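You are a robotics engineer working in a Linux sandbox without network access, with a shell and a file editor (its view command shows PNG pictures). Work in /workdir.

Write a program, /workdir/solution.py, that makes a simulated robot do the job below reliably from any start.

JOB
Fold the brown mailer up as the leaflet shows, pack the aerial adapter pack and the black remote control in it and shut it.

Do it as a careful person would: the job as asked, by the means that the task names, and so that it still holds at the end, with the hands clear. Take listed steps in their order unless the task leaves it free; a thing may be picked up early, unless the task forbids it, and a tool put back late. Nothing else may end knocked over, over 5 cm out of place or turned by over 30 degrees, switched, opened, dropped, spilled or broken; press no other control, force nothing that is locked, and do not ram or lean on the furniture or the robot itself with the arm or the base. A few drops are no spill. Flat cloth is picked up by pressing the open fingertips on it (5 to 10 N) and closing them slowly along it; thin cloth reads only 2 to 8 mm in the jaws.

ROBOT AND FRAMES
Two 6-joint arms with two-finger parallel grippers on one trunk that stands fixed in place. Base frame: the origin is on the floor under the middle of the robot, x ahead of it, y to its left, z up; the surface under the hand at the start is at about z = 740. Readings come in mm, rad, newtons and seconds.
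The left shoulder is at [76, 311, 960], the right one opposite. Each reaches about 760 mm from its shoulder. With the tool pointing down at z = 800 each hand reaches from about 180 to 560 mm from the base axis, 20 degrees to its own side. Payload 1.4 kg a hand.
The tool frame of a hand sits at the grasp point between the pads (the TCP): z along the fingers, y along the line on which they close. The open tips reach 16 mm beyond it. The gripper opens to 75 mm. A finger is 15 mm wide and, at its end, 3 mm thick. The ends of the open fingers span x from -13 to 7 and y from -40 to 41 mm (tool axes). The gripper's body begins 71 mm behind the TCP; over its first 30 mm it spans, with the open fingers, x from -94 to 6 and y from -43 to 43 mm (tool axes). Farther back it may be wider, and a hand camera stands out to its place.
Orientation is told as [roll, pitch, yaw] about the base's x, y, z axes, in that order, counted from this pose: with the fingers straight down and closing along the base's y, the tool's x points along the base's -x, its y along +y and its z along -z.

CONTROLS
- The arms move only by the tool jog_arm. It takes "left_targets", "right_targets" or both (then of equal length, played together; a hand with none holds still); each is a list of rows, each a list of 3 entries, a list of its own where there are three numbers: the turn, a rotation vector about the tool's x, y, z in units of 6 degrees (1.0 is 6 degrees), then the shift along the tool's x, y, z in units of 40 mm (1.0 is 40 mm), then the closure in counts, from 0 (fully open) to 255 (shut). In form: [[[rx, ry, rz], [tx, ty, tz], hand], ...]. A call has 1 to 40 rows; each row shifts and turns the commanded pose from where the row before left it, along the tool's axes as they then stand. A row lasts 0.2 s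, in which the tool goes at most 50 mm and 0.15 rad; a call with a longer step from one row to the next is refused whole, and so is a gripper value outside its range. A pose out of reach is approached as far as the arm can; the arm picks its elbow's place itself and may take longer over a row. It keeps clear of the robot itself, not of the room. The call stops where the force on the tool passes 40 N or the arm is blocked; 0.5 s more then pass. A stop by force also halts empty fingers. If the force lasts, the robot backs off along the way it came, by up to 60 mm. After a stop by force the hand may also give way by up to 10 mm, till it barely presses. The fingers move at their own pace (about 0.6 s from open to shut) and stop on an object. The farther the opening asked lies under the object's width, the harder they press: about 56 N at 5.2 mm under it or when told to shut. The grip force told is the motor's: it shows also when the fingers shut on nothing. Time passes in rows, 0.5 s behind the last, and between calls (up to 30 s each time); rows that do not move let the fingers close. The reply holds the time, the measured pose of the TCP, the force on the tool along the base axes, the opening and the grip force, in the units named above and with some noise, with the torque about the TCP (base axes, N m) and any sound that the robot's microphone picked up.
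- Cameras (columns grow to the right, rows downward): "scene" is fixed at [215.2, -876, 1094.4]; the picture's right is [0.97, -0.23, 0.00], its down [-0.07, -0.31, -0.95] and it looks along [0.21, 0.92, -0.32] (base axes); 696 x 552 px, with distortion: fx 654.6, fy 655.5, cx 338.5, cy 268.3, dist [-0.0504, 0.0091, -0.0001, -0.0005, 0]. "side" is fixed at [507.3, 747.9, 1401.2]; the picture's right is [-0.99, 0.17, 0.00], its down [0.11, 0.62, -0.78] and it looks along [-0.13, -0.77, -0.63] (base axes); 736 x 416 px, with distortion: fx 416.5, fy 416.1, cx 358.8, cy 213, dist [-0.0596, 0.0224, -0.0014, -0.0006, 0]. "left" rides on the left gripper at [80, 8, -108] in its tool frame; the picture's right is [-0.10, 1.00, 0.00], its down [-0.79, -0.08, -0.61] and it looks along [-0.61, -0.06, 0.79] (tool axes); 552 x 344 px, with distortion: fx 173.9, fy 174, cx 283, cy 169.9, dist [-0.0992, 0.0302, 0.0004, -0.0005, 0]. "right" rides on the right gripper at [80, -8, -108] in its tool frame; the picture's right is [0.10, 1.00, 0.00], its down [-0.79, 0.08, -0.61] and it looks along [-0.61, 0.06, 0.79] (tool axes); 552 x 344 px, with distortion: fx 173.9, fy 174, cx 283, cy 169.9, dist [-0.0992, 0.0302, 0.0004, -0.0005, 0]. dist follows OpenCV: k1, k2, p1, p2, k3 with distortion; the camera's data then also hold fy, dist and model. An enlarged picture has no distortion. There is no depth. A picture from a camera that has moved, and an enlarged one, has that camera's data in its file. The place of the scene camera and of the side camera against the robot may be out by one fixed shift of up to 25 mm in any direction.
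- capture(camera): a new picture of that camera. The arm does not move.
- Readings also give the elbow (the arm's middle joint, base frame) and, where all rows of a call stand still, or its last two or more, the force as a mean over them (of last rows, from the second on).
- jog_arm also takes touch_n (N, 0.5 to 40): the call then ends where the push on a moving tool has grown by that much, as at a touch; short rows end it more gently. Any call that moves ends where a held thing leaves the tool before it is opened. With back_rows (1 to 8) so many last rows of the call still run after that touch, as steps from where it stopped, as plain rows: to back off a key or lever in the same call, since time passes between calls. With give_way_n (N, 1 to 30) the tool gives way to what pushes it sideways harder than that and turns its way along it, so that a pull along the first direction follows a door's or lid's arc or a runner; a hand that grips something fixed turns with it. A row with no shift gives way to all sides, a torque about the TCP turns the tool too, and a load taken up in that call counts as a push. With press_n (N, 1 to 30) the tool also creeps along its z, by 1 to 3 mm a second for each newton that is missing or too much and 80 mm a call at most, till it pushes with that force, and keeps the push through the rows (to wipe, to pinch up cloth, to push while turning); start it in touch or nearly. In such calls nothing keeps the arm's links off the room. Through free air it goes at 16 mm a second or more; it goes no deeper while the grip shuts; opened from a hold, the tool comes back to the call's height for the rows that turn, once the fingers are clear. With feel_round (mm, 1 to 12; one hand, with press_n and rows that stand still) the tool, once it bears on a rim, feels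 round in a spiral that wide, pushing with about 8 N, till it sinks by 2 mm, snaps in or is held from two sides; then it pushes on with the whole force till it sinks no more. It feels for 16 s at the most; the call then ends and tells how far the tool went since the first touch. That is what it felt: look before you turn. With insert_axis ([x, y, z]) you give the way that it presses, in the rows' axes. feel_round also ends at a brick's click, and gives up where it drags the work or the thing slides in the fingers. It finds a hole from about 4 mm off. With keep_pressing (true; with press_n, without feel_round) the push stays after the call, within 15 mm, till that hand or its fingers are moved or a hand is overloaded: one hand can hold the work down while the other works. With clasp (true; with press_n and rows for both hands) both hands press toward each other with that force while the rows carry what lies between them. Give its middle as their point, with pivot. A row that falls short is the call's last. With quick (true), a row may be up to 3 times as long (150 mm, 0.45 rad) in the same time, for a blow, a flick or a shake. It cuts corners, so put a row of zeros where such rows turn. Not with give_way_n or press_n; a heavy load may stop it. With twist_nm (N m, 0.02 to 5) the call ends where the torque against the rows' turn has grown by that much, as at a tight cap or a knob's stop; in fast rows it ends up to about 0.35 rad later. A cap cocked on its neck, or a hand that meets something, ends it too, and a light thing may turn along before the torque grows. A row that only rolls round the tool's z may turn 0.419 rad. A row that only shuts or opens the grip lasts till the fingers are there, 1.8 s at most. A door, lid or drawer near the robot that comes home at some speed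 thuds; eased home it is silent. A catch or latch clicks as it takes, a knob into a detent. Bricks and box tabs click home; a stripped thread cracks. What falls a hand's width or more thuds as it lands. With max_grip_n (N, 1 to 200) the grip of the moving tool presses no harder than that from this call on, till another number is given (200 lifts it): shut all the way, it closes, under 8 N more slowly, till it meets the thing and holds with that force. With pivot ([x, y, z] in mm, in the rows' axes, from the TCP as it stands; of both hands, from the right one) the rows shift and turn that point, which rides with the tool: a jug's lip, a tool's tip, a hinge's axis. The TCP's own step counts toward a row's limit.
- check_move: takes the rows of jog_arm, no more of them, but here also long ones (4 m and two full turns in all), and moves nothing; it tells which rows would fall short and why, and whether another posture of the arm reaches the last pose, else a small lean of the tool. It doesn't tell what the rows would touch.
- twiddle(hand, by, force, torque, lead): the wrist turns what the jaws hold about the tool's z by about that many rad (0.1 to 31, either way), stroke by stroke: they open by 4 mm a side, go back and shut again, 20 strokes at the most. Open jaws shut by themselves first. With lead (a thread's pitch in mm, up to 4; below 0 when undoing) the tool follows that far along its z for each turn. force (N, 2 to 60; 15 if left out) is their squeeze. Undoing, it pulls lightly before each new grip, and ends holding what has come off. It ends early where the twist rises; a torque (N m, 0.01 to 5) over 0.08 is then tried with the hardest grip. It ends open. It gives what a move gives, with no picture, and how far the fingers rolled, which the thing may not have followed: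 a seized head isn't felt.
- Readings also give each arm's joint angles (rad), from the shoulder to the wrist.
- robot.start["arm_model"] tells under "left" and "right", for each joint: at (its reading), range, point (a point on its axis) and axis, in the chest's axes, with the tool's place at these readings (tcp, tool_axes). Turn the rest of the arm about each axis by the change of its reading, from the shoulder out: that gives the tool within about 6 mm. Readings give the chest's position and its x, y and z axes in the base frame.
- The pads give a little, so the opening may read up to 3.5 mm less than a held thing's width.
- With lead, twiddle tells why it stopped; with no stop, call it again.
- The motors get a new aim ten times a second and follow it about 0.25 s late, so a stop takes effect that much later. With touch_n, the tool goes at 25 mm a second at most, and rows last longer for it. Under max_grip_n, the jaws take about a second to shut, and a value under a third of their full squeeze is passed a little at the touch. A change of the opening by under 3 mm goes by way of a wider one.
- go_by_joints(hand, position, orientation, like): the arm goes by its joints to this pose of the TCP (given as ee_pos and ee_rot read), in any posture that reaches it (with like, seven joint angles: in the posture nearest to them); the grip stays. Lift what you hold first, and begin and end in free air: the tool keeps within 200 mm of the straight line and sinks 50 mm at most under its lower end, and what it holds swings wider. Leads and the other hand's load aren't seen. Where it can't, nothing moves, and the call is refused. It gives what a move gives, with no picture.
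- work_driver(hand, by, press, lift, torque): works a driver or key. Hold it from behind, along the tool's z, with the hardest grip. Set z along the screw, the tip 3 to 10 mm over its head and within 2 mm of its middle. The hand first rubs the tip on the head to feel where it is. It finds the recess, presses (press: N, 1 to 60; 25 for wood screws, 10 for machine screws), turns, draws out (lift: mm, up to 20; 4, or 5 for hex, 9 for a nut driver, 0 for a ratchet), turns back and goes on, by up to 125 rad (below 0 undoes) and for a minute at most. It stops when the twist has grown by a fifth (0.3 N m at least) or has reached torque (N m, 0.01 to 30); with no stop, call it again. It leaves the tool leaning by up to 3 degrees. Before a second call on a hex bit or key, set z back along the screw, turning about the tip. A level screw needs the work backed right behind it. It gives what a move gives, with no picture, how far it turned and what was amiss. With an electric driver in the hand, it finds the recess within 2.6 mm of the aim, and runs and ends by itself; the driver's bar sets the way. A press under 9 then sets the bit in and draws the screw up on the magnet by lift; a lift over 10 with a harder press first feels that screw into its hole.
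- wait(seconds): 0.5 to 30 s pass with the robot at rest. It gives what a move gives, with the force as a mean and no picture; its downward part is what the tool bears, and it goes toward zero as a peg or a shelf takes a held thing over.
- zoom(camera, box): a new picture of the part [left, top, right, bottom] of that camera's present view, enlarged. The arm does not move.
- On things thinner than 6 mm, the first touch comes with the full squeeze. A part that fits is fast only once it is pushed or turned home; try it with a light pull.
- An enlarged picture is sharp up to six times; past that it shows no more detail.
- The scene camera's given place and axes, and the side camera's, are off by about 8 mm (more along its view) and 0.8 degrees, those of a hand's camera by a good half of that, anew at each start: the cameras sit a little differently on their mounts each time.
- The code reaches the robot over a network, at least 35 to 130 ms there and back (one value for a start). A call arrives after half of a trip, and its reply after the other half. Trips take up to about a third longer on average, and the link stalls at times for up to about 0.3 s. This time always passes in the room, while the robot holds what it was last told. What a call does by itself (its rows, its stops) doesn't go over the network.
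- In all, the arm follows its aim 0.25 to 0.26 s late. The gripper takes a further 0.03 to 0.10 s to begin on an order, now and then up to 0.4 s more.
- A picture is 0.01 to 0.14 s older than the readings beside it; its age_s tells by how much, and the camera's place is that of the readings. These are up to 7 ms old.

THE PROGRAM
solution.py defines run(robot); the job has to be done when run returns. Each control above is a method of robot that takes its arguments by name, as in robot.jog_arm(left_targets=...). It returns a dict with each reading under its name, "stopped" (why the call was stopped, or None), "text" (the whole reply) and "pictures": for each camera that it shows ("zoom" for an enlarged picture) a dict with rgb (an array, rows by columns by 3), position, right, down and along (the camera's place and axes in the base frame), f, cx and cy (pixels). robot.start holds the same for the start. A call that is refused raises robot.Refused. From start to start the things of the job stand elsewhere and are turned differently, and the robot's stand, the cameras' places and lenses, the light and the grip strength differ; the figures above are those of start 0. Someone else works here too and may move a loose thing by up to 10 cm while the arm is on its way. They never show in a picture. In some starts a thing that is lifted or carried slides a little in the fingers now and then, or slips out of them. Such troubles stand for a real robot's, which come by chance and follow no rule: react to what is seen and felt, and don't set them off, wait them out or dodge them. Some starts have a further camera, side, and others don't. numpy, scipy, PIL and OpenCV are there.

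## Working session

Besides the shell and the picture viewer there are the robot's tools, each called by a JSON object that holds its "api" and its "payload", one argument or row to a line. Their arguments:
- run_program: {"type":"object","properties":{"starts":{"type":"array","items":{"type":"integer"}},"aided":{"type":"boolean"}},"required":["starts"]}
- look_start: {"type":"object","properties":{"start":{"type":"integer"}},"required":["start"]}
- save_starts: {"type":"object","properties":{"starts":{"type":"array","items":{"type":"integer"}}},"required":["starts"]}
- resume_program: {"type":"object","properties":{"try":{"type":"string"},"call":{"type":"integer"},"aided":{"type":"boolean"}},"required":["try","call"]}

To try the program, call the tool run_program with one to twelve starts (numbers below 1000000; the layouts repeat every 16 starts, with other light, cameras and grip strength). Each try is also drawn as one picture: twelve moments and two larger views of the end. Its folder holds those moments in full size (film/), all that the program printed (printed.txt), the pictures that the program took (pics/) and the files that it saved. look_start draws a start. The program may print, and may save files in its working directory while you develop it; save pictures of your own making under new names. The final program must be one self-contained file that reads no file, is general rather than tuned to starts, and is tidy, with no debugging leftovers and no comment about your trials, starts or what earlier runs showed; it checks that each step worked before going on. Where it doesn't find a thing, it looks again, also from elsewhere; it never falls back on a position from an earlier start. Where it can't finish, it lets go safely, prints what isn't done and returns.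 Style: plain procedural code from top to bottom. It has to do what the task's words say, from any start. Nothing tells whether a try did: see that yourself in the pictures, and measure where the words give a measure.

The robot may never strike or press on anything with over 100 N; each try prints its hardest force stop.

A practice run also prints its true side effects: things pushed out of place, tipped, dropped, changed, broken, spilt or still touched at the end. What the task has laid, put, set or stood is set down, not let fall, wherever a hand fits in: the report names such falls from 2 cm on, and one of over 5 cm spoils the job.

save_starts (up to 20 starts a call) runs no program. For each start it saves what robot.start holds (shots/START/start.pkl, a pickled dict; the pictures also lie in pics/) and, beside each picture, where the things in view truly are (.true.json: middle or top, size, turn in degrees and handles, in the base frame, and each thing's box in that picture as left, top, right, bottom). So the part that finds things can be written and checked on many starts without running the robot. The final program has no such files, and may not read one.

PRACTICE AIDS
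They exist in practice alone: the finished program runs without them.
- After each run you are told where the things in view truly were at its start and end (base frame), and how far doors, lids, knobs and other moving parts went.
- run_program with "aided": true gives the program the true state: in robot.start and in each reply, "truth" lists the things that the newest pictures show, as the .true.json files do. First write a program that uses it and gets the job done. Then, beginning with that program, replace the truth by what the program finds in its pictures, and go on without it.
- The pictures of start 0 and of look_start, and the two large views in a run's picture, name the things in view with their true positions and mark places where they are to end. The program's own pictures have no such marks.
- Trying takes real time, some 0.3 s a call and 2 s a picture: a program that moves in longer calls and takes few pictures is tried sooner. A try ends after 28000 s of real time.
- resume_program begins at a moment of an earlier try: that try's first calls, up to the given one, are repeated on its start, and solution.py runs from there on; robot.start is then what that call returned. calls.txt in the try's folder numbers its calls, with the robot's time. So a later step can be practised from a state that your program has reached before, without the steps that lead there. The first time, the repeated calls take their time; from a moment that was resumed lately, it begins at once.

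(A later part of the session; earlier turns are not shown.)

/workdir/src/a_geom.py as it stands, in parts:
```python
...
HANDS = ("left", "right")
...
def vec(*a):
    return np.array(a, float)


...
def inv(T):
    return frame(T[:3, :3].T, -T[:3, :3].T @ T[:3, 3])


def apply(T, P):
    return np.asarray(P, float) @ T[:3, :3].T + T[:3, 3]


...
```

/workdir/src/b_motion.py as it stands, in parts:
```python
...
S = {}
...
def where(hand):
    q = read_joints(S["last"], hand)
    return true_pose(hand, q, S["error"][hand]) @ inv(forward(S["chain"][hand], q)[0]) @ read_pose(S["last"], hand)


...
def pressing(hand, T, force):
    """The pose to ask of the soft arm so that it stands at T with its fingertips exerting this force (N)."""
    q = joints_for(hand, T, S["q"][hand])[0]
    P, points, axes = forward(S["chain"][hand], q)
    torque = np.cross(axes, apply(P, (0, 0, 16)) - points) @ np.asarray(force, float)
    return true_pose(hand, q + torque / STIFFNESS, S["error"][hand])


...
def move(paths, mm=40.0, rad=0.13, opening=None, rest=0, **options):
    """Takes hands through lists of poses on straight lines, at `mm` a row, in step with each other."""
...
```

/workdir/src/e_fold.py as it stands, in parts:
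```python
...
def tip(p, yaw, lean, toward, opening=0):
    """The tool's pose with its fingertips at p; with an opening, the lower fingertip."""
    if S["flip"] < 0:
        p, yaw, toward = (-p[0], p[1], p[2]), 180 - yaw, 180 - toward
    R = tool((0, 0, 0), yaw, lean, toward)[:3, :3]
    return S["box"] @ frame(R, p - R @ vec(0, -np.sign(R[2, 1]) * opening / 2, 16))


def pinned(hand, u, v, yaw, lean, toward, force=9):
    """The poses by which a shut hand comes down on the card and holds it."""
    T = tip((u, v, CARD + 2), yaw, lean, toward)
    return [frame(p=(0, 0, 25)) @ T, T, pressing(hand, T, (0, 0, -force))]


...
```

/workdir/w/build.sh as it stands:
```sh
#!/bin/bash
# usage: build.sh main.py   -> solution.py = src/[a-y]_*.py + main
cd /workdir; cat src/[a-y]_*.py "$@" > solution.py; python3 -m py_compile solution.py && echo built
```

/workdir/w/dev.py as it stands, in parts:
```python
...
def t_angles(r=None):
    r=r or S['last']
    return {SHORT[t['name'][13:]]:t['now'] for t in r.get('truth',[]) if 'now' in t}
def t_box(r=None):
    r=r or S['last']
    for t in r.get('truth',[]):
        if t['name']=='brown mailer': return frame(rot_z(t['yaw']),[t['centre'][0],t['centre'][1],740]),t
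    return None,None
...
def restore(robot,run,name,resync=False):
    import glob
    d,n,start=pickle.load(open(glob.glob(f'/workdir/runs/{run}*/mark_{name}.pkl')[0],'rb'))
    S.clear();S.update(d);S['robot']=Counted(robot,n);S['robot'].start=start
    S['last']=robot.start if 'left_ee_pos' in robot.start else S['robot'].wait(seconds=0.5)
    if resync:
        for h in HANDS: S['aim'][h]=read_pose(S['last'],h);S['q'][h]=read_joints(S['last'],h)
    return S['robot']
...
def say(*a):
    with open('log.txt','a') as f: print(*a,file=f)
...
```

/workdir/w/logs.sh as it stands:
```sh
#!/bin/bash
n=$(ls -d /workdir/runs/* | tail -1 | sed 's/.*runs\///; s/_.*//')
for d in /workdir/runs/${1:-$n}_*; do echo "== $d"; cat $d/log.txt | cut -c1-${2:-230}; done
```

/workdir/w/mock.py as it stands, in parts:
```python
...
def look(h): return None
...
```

View /workdir/w/m.png

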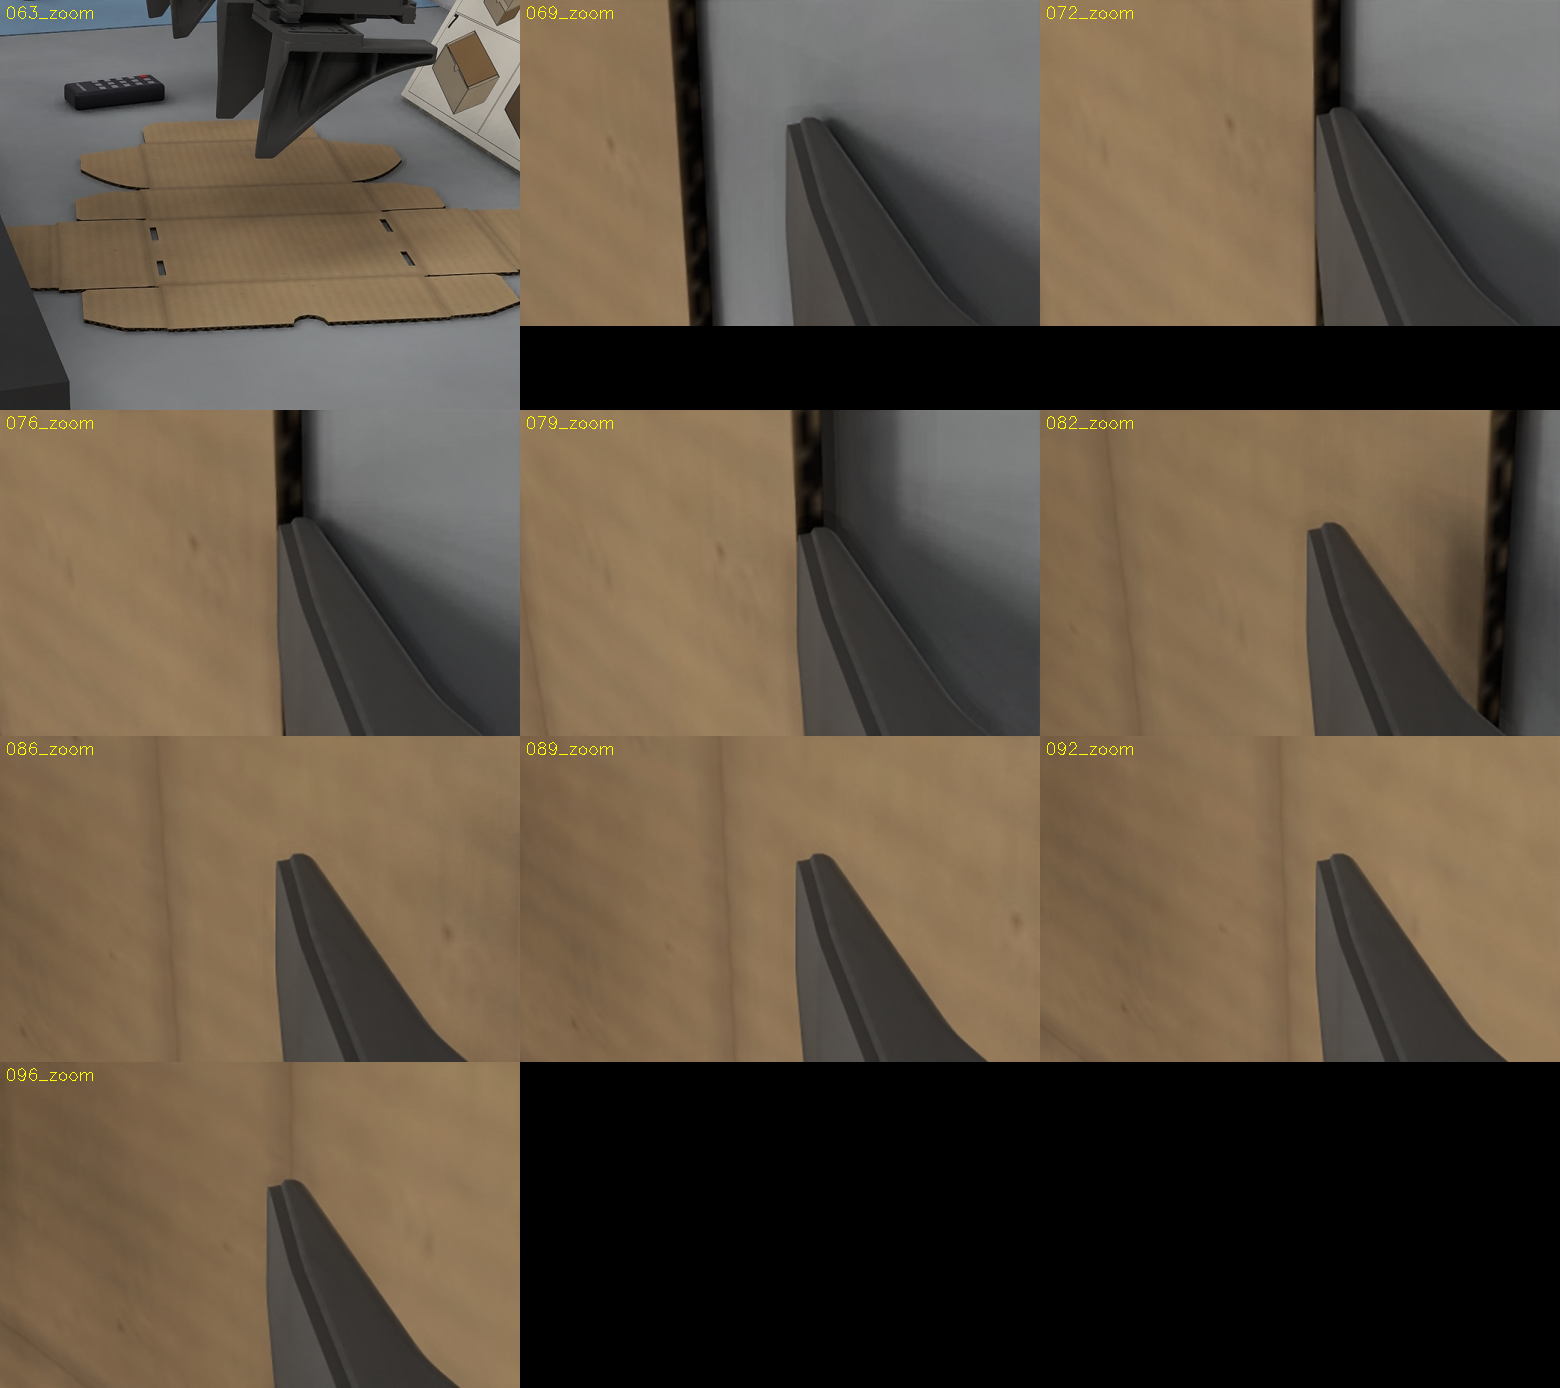

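```bash
cd /workdir && cat > w/e9.py <<'E'
def main(robot):
    robot=restore(robot,'020','sv',True);S['flip']=1
    L,R=HANDS
    move({R:[tip((0,100,60),0,45,90)],L:[tip((0,305,40),0,50,-90,40)]},opening={R:0,L:40});look(L)
    move({R:pinned(R,0,135,0,35,90,18)},mm=20)
    for lean,op,H in ((64,44,6),(64,44,11),(52,40,11),(22,30,7),(22,30,11),(10,56,9)):
        Q=lambda v,w:tip((0,v,w),0,lean,-90,op)
        P=lambda w,push,up:pressing(L,Q(284,w),S['box'][:3,:3]@vec(0,-push,up))
        move({L:[Q(302,20)]},opening={L:op})
        move({L:[Q(297,-6),Q(275,-6),P(2,H/2,-6),P(2,H,-6)]},mm=9);o=[]
        for k in range(9):
            w=inv(S['box'])@where(L);pt=(0,-np.sign(w[2,1])*op/2,16);p=apply(w,pt);a=t_angles()['tuck'];F=np.array(S['last']['left_wrist_force'])@S['box'][:3,:3]
            o.append(f"{p[2]:.1f}/{a:.1f}/{F[1]:.0f},{F[2]:.0f}")
            if a>9 or p[1]<270: break
            move({L:[P(2+k*2,H,-1+k*0.9)]},mm=9)
        say(lean,H,' '.join(o),'lean now',round(np.degrees(np.arccos(-w[2,2]))),'box',(inv(S['box'])@t_box()[0])[1,3].round())
        move({L:[Q(305,20)]},mm=25)
E
w/build.sh w/dev.py w/e9.py
```

```text
built
```

{"api": "resume_program", "payload": {
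  "try": "018_start15",
  "call": 52,
  "aided": true
}}

```text
start 15: the program ran to its end; ended at 151 s after 58 calls; force stops 0; side effects: kit box lid is still touched; picture: runs/028_start15/film.png
truly, at the start (base frame, mm): brown mailer middle [297.0, -20.0, 741.0], turned -88.0 degrees; aerial adapter pack middle [283.0, -416.0, 750.0], turned 65.0 degrees; brown mailer inside top [301.0, -20.0, 743.0], turned -88.0 degrees; black remote control middle [354.0, 287.0, 749.0], turned -84.0 degrees; brown mailer right inner wall middle [306.0, -214.0, 741.0], turned to 0.0 degrees (shut 90.0, open 0.0); brown mailer right wall top middle [304.0, -179.0, 741.0], turned to 0.0 degrees (shut 90.0, open 0.0); brown mailer right outer wall middle [303.0, -145.0, 741.0], turned to -0.0 degrees (shut 90.0, open 0.0); brown mailer left outer wall middle [292.0, 105.0, 741.0], turned to -0.0 degrees (shut 90.0, open 0.0); brown mailer left wall top middle [290.0, 140.0, 741.0], turned to 0.0 degrees (shut 90.0, open 0.0); brown mailer right back ear middle [389.0, -131.0, 741.0], turned to 0.0 degrees (shut 90.0, open 0.0); brown mailer left back ear middle [379.0, 99.0, 741.0], turned to 0.0 degrees (shut 90.0, open 0.0); brown mailer left inner wall middle [289.0, 174.0, 741.0], turned to 0.0 degrees (shut 90.0, open 0.0); brown mailer right front ear middle [216.0, -138.0, 741.0], turned to -0.0 degrees (shut 90.0, open 0.0); brown mailer left front ear middle [206.0, 91.0, 741.0], turned to -0.0 degrees (shut 90.0, open 0.0); brown mailer back wall middle [385.0, -16.0, 741.0], turned to -0.0 degrees (shut 90.0, open 0.0); brown mailer left lid wing middle [467.0, 93.0, 741.0], turned to 0.0 degrees (shut 90.0, open 0.0)
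truly, at the end (base frame, mm): brown mailer middle [383.0, -89.0, 742.0], turned -10.0 degrees; aerial adapter pack middle [283.0, -416.0, 750.0], turned 65.0 degrees; brown mailer inside top [384.0, -85.0, 743.0], turned -10.0 degrees; black remote control middle [354.0, 287.0, 749.0], turned -84.0 degrees; brown mailer back wall middle [399.0, -2.0, 741.0], turned to -0.0 degrees (shut 90.0, open 0.0); brown mailer tuck flap middle [430.0, 164.0, 741.0], turned to -0.0 degrees (shut 90.0, open 0.0); brown mailer lid middle [415.0, 83.0, 741.0], turned to 0.1 degrees (shut 90.0, open 0.0); brown mailer right lid wing middle [518.0, 64.0, 742.0], turned to 0.3 degrees (shut 90.0, open 0.0); brown mailer right back ear middle [512.0, -24.0, 742.0], turned to 0.3 degrees (shut 90.0, open 0.0); brown mailer left lid wing middle [311.0, 102.0, 742.0], turned to 0.3 degrees (shut 90.0, open 0.0); brown mailer left back ear middle [286.0, 17.0, 742.0], turned to 0.2 degrees (shut 90.0, open 0.0); brown mailer right outer wall middle [506.0, -111.0, 742.0], turned to 0.0 degrees (shut 90.0, open 0.0); brown mailer left outer wall middle [260.0, -66.0, 742.0], turned to 0.0 degrees (shut 90.0, open 0.0); brown mailer right wall top middle [541.0, -118.0, 742.0], turned to -0.0 degrees (shut 90.0, open 0.0); brown mailer left wall top middle [226.0, -60.0, 742.0], turned to -0.0 degrees (shut 90.0, open 0.0); brown mailer front wall middle [368.0, -175.0, 742.0], turned to 0.0 degrees (shut 90.0, open 0.0)
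truly, parts that move: brown mailer right inner wall turns from 90 (shut) to 0 (open) degrees: 0 at the start, 0 to 0 on the way, 0 at the end; brown mailer right wall top turns from 90 (shut) to 0 (open) degrees: 0 at the start, 0 to 0 on the way, -0 at the end; brown mailer right outer wall turns from 90 (shut) to 0 (open) degrees: -0 at the start, -0 to -0 on the way, 0 at the end; brown mailer left outer wall turns from 90 (shut) to 0 (open) degrees: -0 at the start, -0 to -0 on the way, 0 at the end; brown mailer left wall top turns from 90 (shut) to 0 (open) degrees: 0 at the start, 0 to 0 on the way, -0 at the end; brown mailer right back ear turns from 90 (shut) to 0 (open) degrees: 0 at the start, 0 to 0.3 on the way, 0.3 at the end; brown mailer left back ear turns from 90 (shut) to 0 (open) degrees: 0 at the start, 0 to 0.2 on the way, 0.2 at the end; brown mailer left inner wall turns from 90 (shut) to 0 (open) degrees: 0 at the start, 0 to 0 on the way, -0 at the end
```

```bash
cd /workdir && w/logs.sh
```

```text
== /workdir/runs/028_start15
64 6 4.5/0.0/6,6 5.4/-0.0/3,2 6.0/-0.0/6,-1 7.3/1.1/7,-1 9.6/3.6/4,-2 13.9/5.2/6,-2 19.3/6.5/6,-2 23.4/7.3/6,-2 30.1/1.5/0,1 lean now 66 box 0.0
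64 11 4.5/-0.1/7,8 6.4/-0.0/10,1 6.8/-0.0/8,-0 6.9/0.3/9,-1 9.9/3.0/8,0 23.5/0.5/0,-1 lean now 68 box 0.0
52 11 4.2/0.4/10,6 5.2/0.4/9,1 5.6/0.4/9,-1 8.2/2.7/10,-2 10.6/5.0/9,-0 13.8/6.8/7,-2 18.4/7.8/8,-2 23.9/9.2/9,-1 lean now 53 box 0.0
22 7 1.6/0.0/4,4 2.8/0.0/6,-1 3.8/0.8/6,-0 10.9/-0.0/-1,-0 lean now 26 box 0.0
22 11 1.9/-0.0/9,5 2.9/0.0/8,0 2.9/0.0/9,-0 6.0/2.0/8,-0 21.1/0.6/1,-1 lean now 30 box 0.0
10 9 0.8/0.5/7,4 1.5/0.5/6,-0 2.2/1.1/8,-0 4.6/3.6/7,-2 8.3/5.0/6,-2 13.6/6.2/8,-2 17.7/6.7/6,-2 21.8/7.5/6,-1 25.8/7.9/5,-1 lean now 11 box -1.0
```

```bash
cd /workdir && ls && wc -l src/* w/*.py
```

```text
__pycache__
pics
runs
shots
solution.py
src
start0
w
  183 src/a_geom.py
  134 src/b_motion.py
  381 src/c_vision.py
  106 src/d_steps.py
   63 src/e_fold.py
   55 w/cal1.py
   25 w/cal2.py
   96 w/col.py
   71 w/dev.py
   18 w/e1.py
   28 w/e2.py
   26 w/e3.py
   11 w/e4.py
    6 w/e5.py
    7 w/e6.py
   15 w/e7.py
   20 w/e8.py
   17 w/e9.py
   28 w/grip.py
   50 w/mock.py
   15 w/mont.py
   19 w/reach.py
   15 w/rect.py
   21 w/t1.py
   29 w/t2.py
   24 w/t3.py
   20 w/t4.py
   11 w/t5.py
    8 w/t6.py
   17 w/t7.py
   41 w/t8.py
   15 w/top.py
 1575 total
```

```bash
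cd /workdir && cat src/a_geom.py src/b_motion.py
```

```text
import numpy as np
import cv2
from scipy.optimize import least_squares
from scipy.spatial.transform import Rotation

# ---------------------------------------------------------------- frames

HANDS = ("left", "right")
SIDE = {"left": 1, "right": -1}
OTHER = {"left": "right", "right": "left"}
TABLE = 740.0
DOWN = np.diag([-1.0, 1.0, -1.0])


def vec(*a):
    return np.array(a, float)


def unit(v):
    v = np.asarray(v, float)
    return v / np.linalg.norm(v)


def rot(rv):
    return cv2.Rodrigues(np.asarray(rv, float))[0]


def rotvec(R):
    return Rotation.from_matrix(R).as_rotvec()


def rot_z(deg):
    return rot([0, 0, np.radians(deg)])


def frame(R=np.eye(3), p=(0, 0, 0)):
    T = np.eye(4)
    T[:3, :3] = R
    T[:3, 3] = p
    return T


def inv(T):
    return frame(T[:3, :3].T, -T[:3, :3].T @ T[:3, 3])


def apply(T, P):
    return np.asarray(P, float) @ T[:3, :3].T + T[:3, 3]


def turn_about(point, axis, rad):
    R = rot(np.asarray(axis, float) * rad)
    return frame(R, point - R @ point)


def twist(x):
    return frame(rot(x[3:6]), x[:3])


def blend(A, B, t):
    R = A[:3, :3] @ rot(t * rotvec(A[:3, :3].T @ B[:3, :3]))
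    return frame(R, A[:3, 3] + t * (B[:3, 3] - A[:3, 3]))


def gap(A, B):
    return np.linalg.norm(A[:3, 3] - B[:3, 3]), np.linalg.norm(rotvec(A[:3, :3].T @ B[:3, :3]))


def yaw_of(T):
    return np.degrees(np.arctan2(T[1, 0], T[0, 0]))


def wrap(deg):
    return (deg + 180.0) % 360.0 - 180.0


# ---------------------------------------------------------------- the mailer
# Its frame: u along the floor's long side, v from the front wall to the lid, w up from the table.

CARD = 3.0


def mirrored(half):
    return half + [(-u, v) for u, v in half[::-1]]


def make_panels():
    """name: (parent, a point on the crease, the crease's axis, outline in the flat blank)"""
    notch = [(11.2, -119.4), (9.7, -113.8), (5.6, -109.7), (0.1, -108.4)]
    tuck = [(77.2, 229), (77.2, 263.5), (75.2, 272.4), (70.3, 279.2), (63.3, 283.7), (55, 285.3)]
    panels = {
        "floor": (None, None, None, mirrored([(93.3, -56.5), (93.3, 56.5)])),
        "front": ("floor", (0, -56.5), (-1, 0), mirrored([(90.2, -56.5), (90.2, -119.4)] + notch)),
        "back": ("floor", (0, 56.5), (1, 0), mirrored([(90.2, 56.5), (90.2, 119.4)])),
        "lid": ("back", (0, 119.4), (1, 0), mirrored([(82, 119.4), (82, 229)])),
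        "tuck": ("lid", (0, 229), (1, 0), mirrored(tuck)),
    }
    ear = [(90.2, 59.8), (138.7, 59.8), (142.3, 63.6), (142.3, 101.6), (117.7, 115.3), (90.2, 117.2)]
    outer = [(93.3, 56.3), (99.3, 57.8), (156.3, 57.8)]
    inner = [(163.2, 53.6), (223.5, 50.7), (223.5, 40.6), (226.5, 38.6), (226.5, 20.8), (223.5, 18.8)]
    wing = [(82, 122), (90.2, 123.2), (100, 127.4), (109.2, 134.2), (117.8, 143), (135.2, 168.2),
            (135.2, 203), (82, 222)]
    for s, tag in ((1, "+"), (-1, "-")):
        def side(points):
            return [(s * u, v) for u, v in points]

        def both(points):
            return side(points + [(u, -v) for u, v in points[::-1]])
        axis = (0, -s)
        panels["front ear" + tag] = ("front", (s * 90.0, 0), axis, side([(u, -v) for u, v in ear]))
        panels["back ear" + tag] = ("back", (s * 90.0, 0), axis, side(ear))
        panels["outer" + tag] = ("floor", (s * 93.3, 0), axis, both(outer))
        panels["top" + tag] = ("outer" + tag, (s * 156.3, 0), axis, both([(156.3, 53.8), (163.2, 53.6)]))
        panels["inner" + tag] = ("top" + tag, (s * 163.2, 0), axis, both(inner))
        panels["wing" + tag] = ("lid", (s * 82.0, 0), axis, side(wing))
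    return panels


PANELS = make_panels()
SLOTS = [[(s * 84.6, t * 18.0), (s * 89.2, t * 18.0), (s * 89.2, t * 41.7), (s * 84.6, t * 41.7)]
         for s in (1, -1) for t in (1, -1)]


def panel_frames(angles):
    """Where each panel is, in the mailer's frame, with the creases at these angles (degrees)."""
    out = {}
    for name, (parent, point, axis, _) in PANELS.items():
        if parent is None:
            out[name] = np.eye(4)
        else:
            hinge = turn_about(vec(*point, CARD / 2), vec(*axis, 0), np.radians(angles.get(name, 0.0)))
            out[name] = out[parent] @ hinge
    return out


# ---------------------------------------------------------------- the arms

JOINTS = [0, 1, 3, 4, 5, 6]


def arm_chain(start, hand):
    m = start["arm_model"][hand]
    chest = vec(0, 0, 960.0)
    return {"at": np.array(m["at"])[JOINTS], "range": np.array(m["range"])[JOINTS],
            "point": np.array(m["point"])[JOINTS] + chest,
            "axis": np.array([unit(m["axis"][j]) for j in JOINTS]),
            "tool": frame(Rotation.from_matrix(np.array(m["tool_axes"]).T).as_matrix(), m["tcp"] + chest)}


def forward(chain, q):
    """The tool's pose, and the joints' points and axes, at the joint angles q."""
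    T = np.eye(4)
    points, axes = [], []
    for j in range(6):
        points.append(T[:3, :3] @ chain["point"][j] + T[:3, 3])
        axes.append(T[:3, :3] @ chain["axis"][j])
        T = T @ turn_about(chain["point"][j], chain["axis"][j], q[j] - chain["at"][j])
    return T @ chain["tool"], np.array(points), np.array(axes)


def inverse(chain, goal, q, limited=True):
    """Joint angles near q for the pose, and by how much (mm) they miss it."""
    q = np.array(q, float)
    for _ in range(60):
        T, points, axes = forward(chain, q)
        e = np.r_[goal[:3, 3] - T[:3, 3], 200 * rotvec(goal[:3, :3] @ T[:3, :3].T)]
        if np.linalg.norm(e) < 0.02:
            break
        J = np.vstack([np.cross(axes, T[:3, 3] - points).T, 200 * axes.T])
        step = np.linalg.solve(J.T @ J + 20 * np.eye(6), J.T @ e)
        q += step * min(1.0, 0.4 / np.abs(step).max())
        if limited:
            q = np.clip(q, chain["range"][:, 0], chain["range"][:, 1])
    return q, np.linalg.norm(e)


def read_pose(reply, hand):
    R = Rotation.from_euler("xyz", reply[hand + "_ee_rot"]).as_matrix() @ DOWN
    return frame(R, reply[hand + "_ee_pos"])


def read_joints(reply, hand):
    return np.array(reply[hand + "_joint angles"])[JOINTS]

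# ---------------------------------------------------------------- moving
# Poses are true ones unless they are called aims: an aim is what the arm has to be told, and would read.


class Trouble(Exception):
    """A step did not work and the job cannot go on."""


S = {}


def begin(robot):
    S.clear()
    S.update(sightings=[], places=[], robot=robot, last=robot.start, aim={}, grip={}, chain={}, error={}, usual={}, q={})
    for hand in HANDS:
        S["chain"][hand] = arm_chain(robot.start, hand)
        S["aim"][hand] = read_pose(robot.start, hand)
        S["q"][hand] = read_joints(robot.start, hand)
        S["grip"][hand] = 0
        S["error"][hand] = np.zeros(15)
        S["usual"][hand] = inverse(S["chain"][hand], own_side(hand, 350, 150, 800), S["q"][hand])[0]


def true_pose(hand, q, e):
    """The tool's pose at the joint readings q. The errors e: joints, camera mount, the arm's stand."""
    return frame(p=e[12:15]) @ forward(S["chain"][hand], q + e[:6])[0]


def where(hand):
    q = read_joints(S["last"], hand)
    return true_pose(hand, q, S["error"][hand]) @ inv(forward(S["chain"][hand], q)[0]) @ read_pose(S["last"], hand)


def aimed(hand):
    q = inverse(S["chain"][hand], S["aim"][hand], S["q"][hand], limited=False)[0]
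    return true_pose(hand, q, S["error"][hand])


def joints_for(hand, T, q):
    e = S["error"][hand]
    goal = frame(p=-e[12:15]) @ T
    q, miss = inverse(S["chain"][hand], goal, q + e[:6], limited=False)
    q = q - e[:6]
    low, high = S["chain"][hand]["range"].T
    return q, miss + 200 * np.abs(q - np.clip(q, low, high)).max()


def aims_for(hand, poses):
    q, out = S["q"][hand], []
    for T in poses:
        q, miss = joints_for(hand, T, q)
        if miss > 3:
            raise Trouble(f"the {hand} hand does not reach {np.round(T[:3, 3])}")
        out.append(forward(S["chain"][hand], q)[0])
    return out


STIFFNESS = vec(90, 75, 60, 14, 12, 12) * 1000


def pressing(hand, T, force):
    """The pose to ask of the soft arm so that it stands at T with its fingertips exerting this force (N)."""
    q = joints_for(hand, T, S["q"][hand])[0]
    P, points, axes = forward(S["chain"][hand], q)
    torque = np.cross(axes, apply(P, (0, 0, 16)) - points) @ np.asarray(force, float)
    return true_pose(hand, q + torque / STIFFNESS, S["error"][hand])


def counts(opening):
    return int(np.clip(round(255 * (1 - opening / 75.0)), 0, 255))


def row_between(A, B, grip):
    D = inv(A) @ B
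    return [(rotvec(D[:3, :3]) / np.radians(6)).tolist(), (D[:3, 3] / 40).tolist(), int(grip)]


def send(aims, grips=None, **options):
    """Plays lists of aims (one a row) on one hand or both. Returns why it ended early, or None."""
    n = max(len(a) for a in aims.values())
    for first in range(0, n, 40):
        rows = {}
        for hand, poses in aims.items():
            rows[hand + "_targets"] = []
            for i in range(first, min(n, first + 40)):
                to = poses[min(i, len(poses) - 1)]
                if grips and hand in grips:
                    S["grip"][hand] = grips[hand][min(i, len(grips[hand]) - 1)]
                rows[hand + "_targets"].append(row_between(S["aim"][hand], to, S["grip"][hand]))
                S["aim"][hand] = to
        reply = S["last"] = S["robot"].jog_arm(**rows, **options)
        why = reply["stopped"]
        S.setdefault("log", []).append(({h: list(a[first:first + 40]) for h, a in aims.items()}, {k: v for k, v in reply.items() if k not in ("truth", "pictures")}))
        for hand in aims:
            S["q"][hand] = read_joints(reply, hand)
            short = [v for k, v in reply.items() if k.startswith(hand + " hand out of reach")]
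            if reply["stopped"] or short:
                S["aim"][hand] = read_pose(reply, hand)
                why = why or short[0]
        if why:
            return why
    return None


def pieces(A, B, mm, rad):
    d, a = gap(A, B)
    return max(1, int(np.ceil(max(d / mm, a / rad))))


def move(paths, mm=40.0, rad=0.13, opening=None, rest=0, **options):
    """Takes hands through lists of poses on straight lines, at `mm` a row, in step with each other."""
    at = {hand: aimed(hand) for hand in paths}
    poses = {hand: [] for hand in paths}
    for i in range(max(len(p) for p in paths.values())):
        to = {hand: p[min(i, len(p) - 1)] for hand, p in paths.items()}
        n = max(pieces(at[hand], to[hand], mm, rad) for hand in paths)
        for hand in paths:
            poses[hand] += [blend(at[hand], to[hand], (j + 1) / n) for j in range(n)]
        at = to
    aims = {hand: aims_for(hand, poses[hand] + rest * poses[hand][-1:]) for hand in paths}
    return send(aims, {hand: [counts(w)] for hand, w in (opening or {}).items()}, **options)


def tool(p, yaw=0.0, lean=0.0, toward=0.0):
    """A tool pose: fin toward `yaw`, the fingers leaning by `lean` so that they point toward `toward`."""
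    t = np.radians(toward)
    return frame(rot(np.radians(lean) * vec(np.sin(t), -np.cos(t), 0)) @ rot_z(yaw) @ DOWN, p)


def own_side(hand, x, out, z, yaw=0.0, lean=0.0, toward=90.0):
    """A pose on the hand's own side; its angles count from straight ahead toward the other hand."""
    s = SIDE[hand]
    return tool((x, s * out, z), -s * yaw, lean, -s * toward)
```

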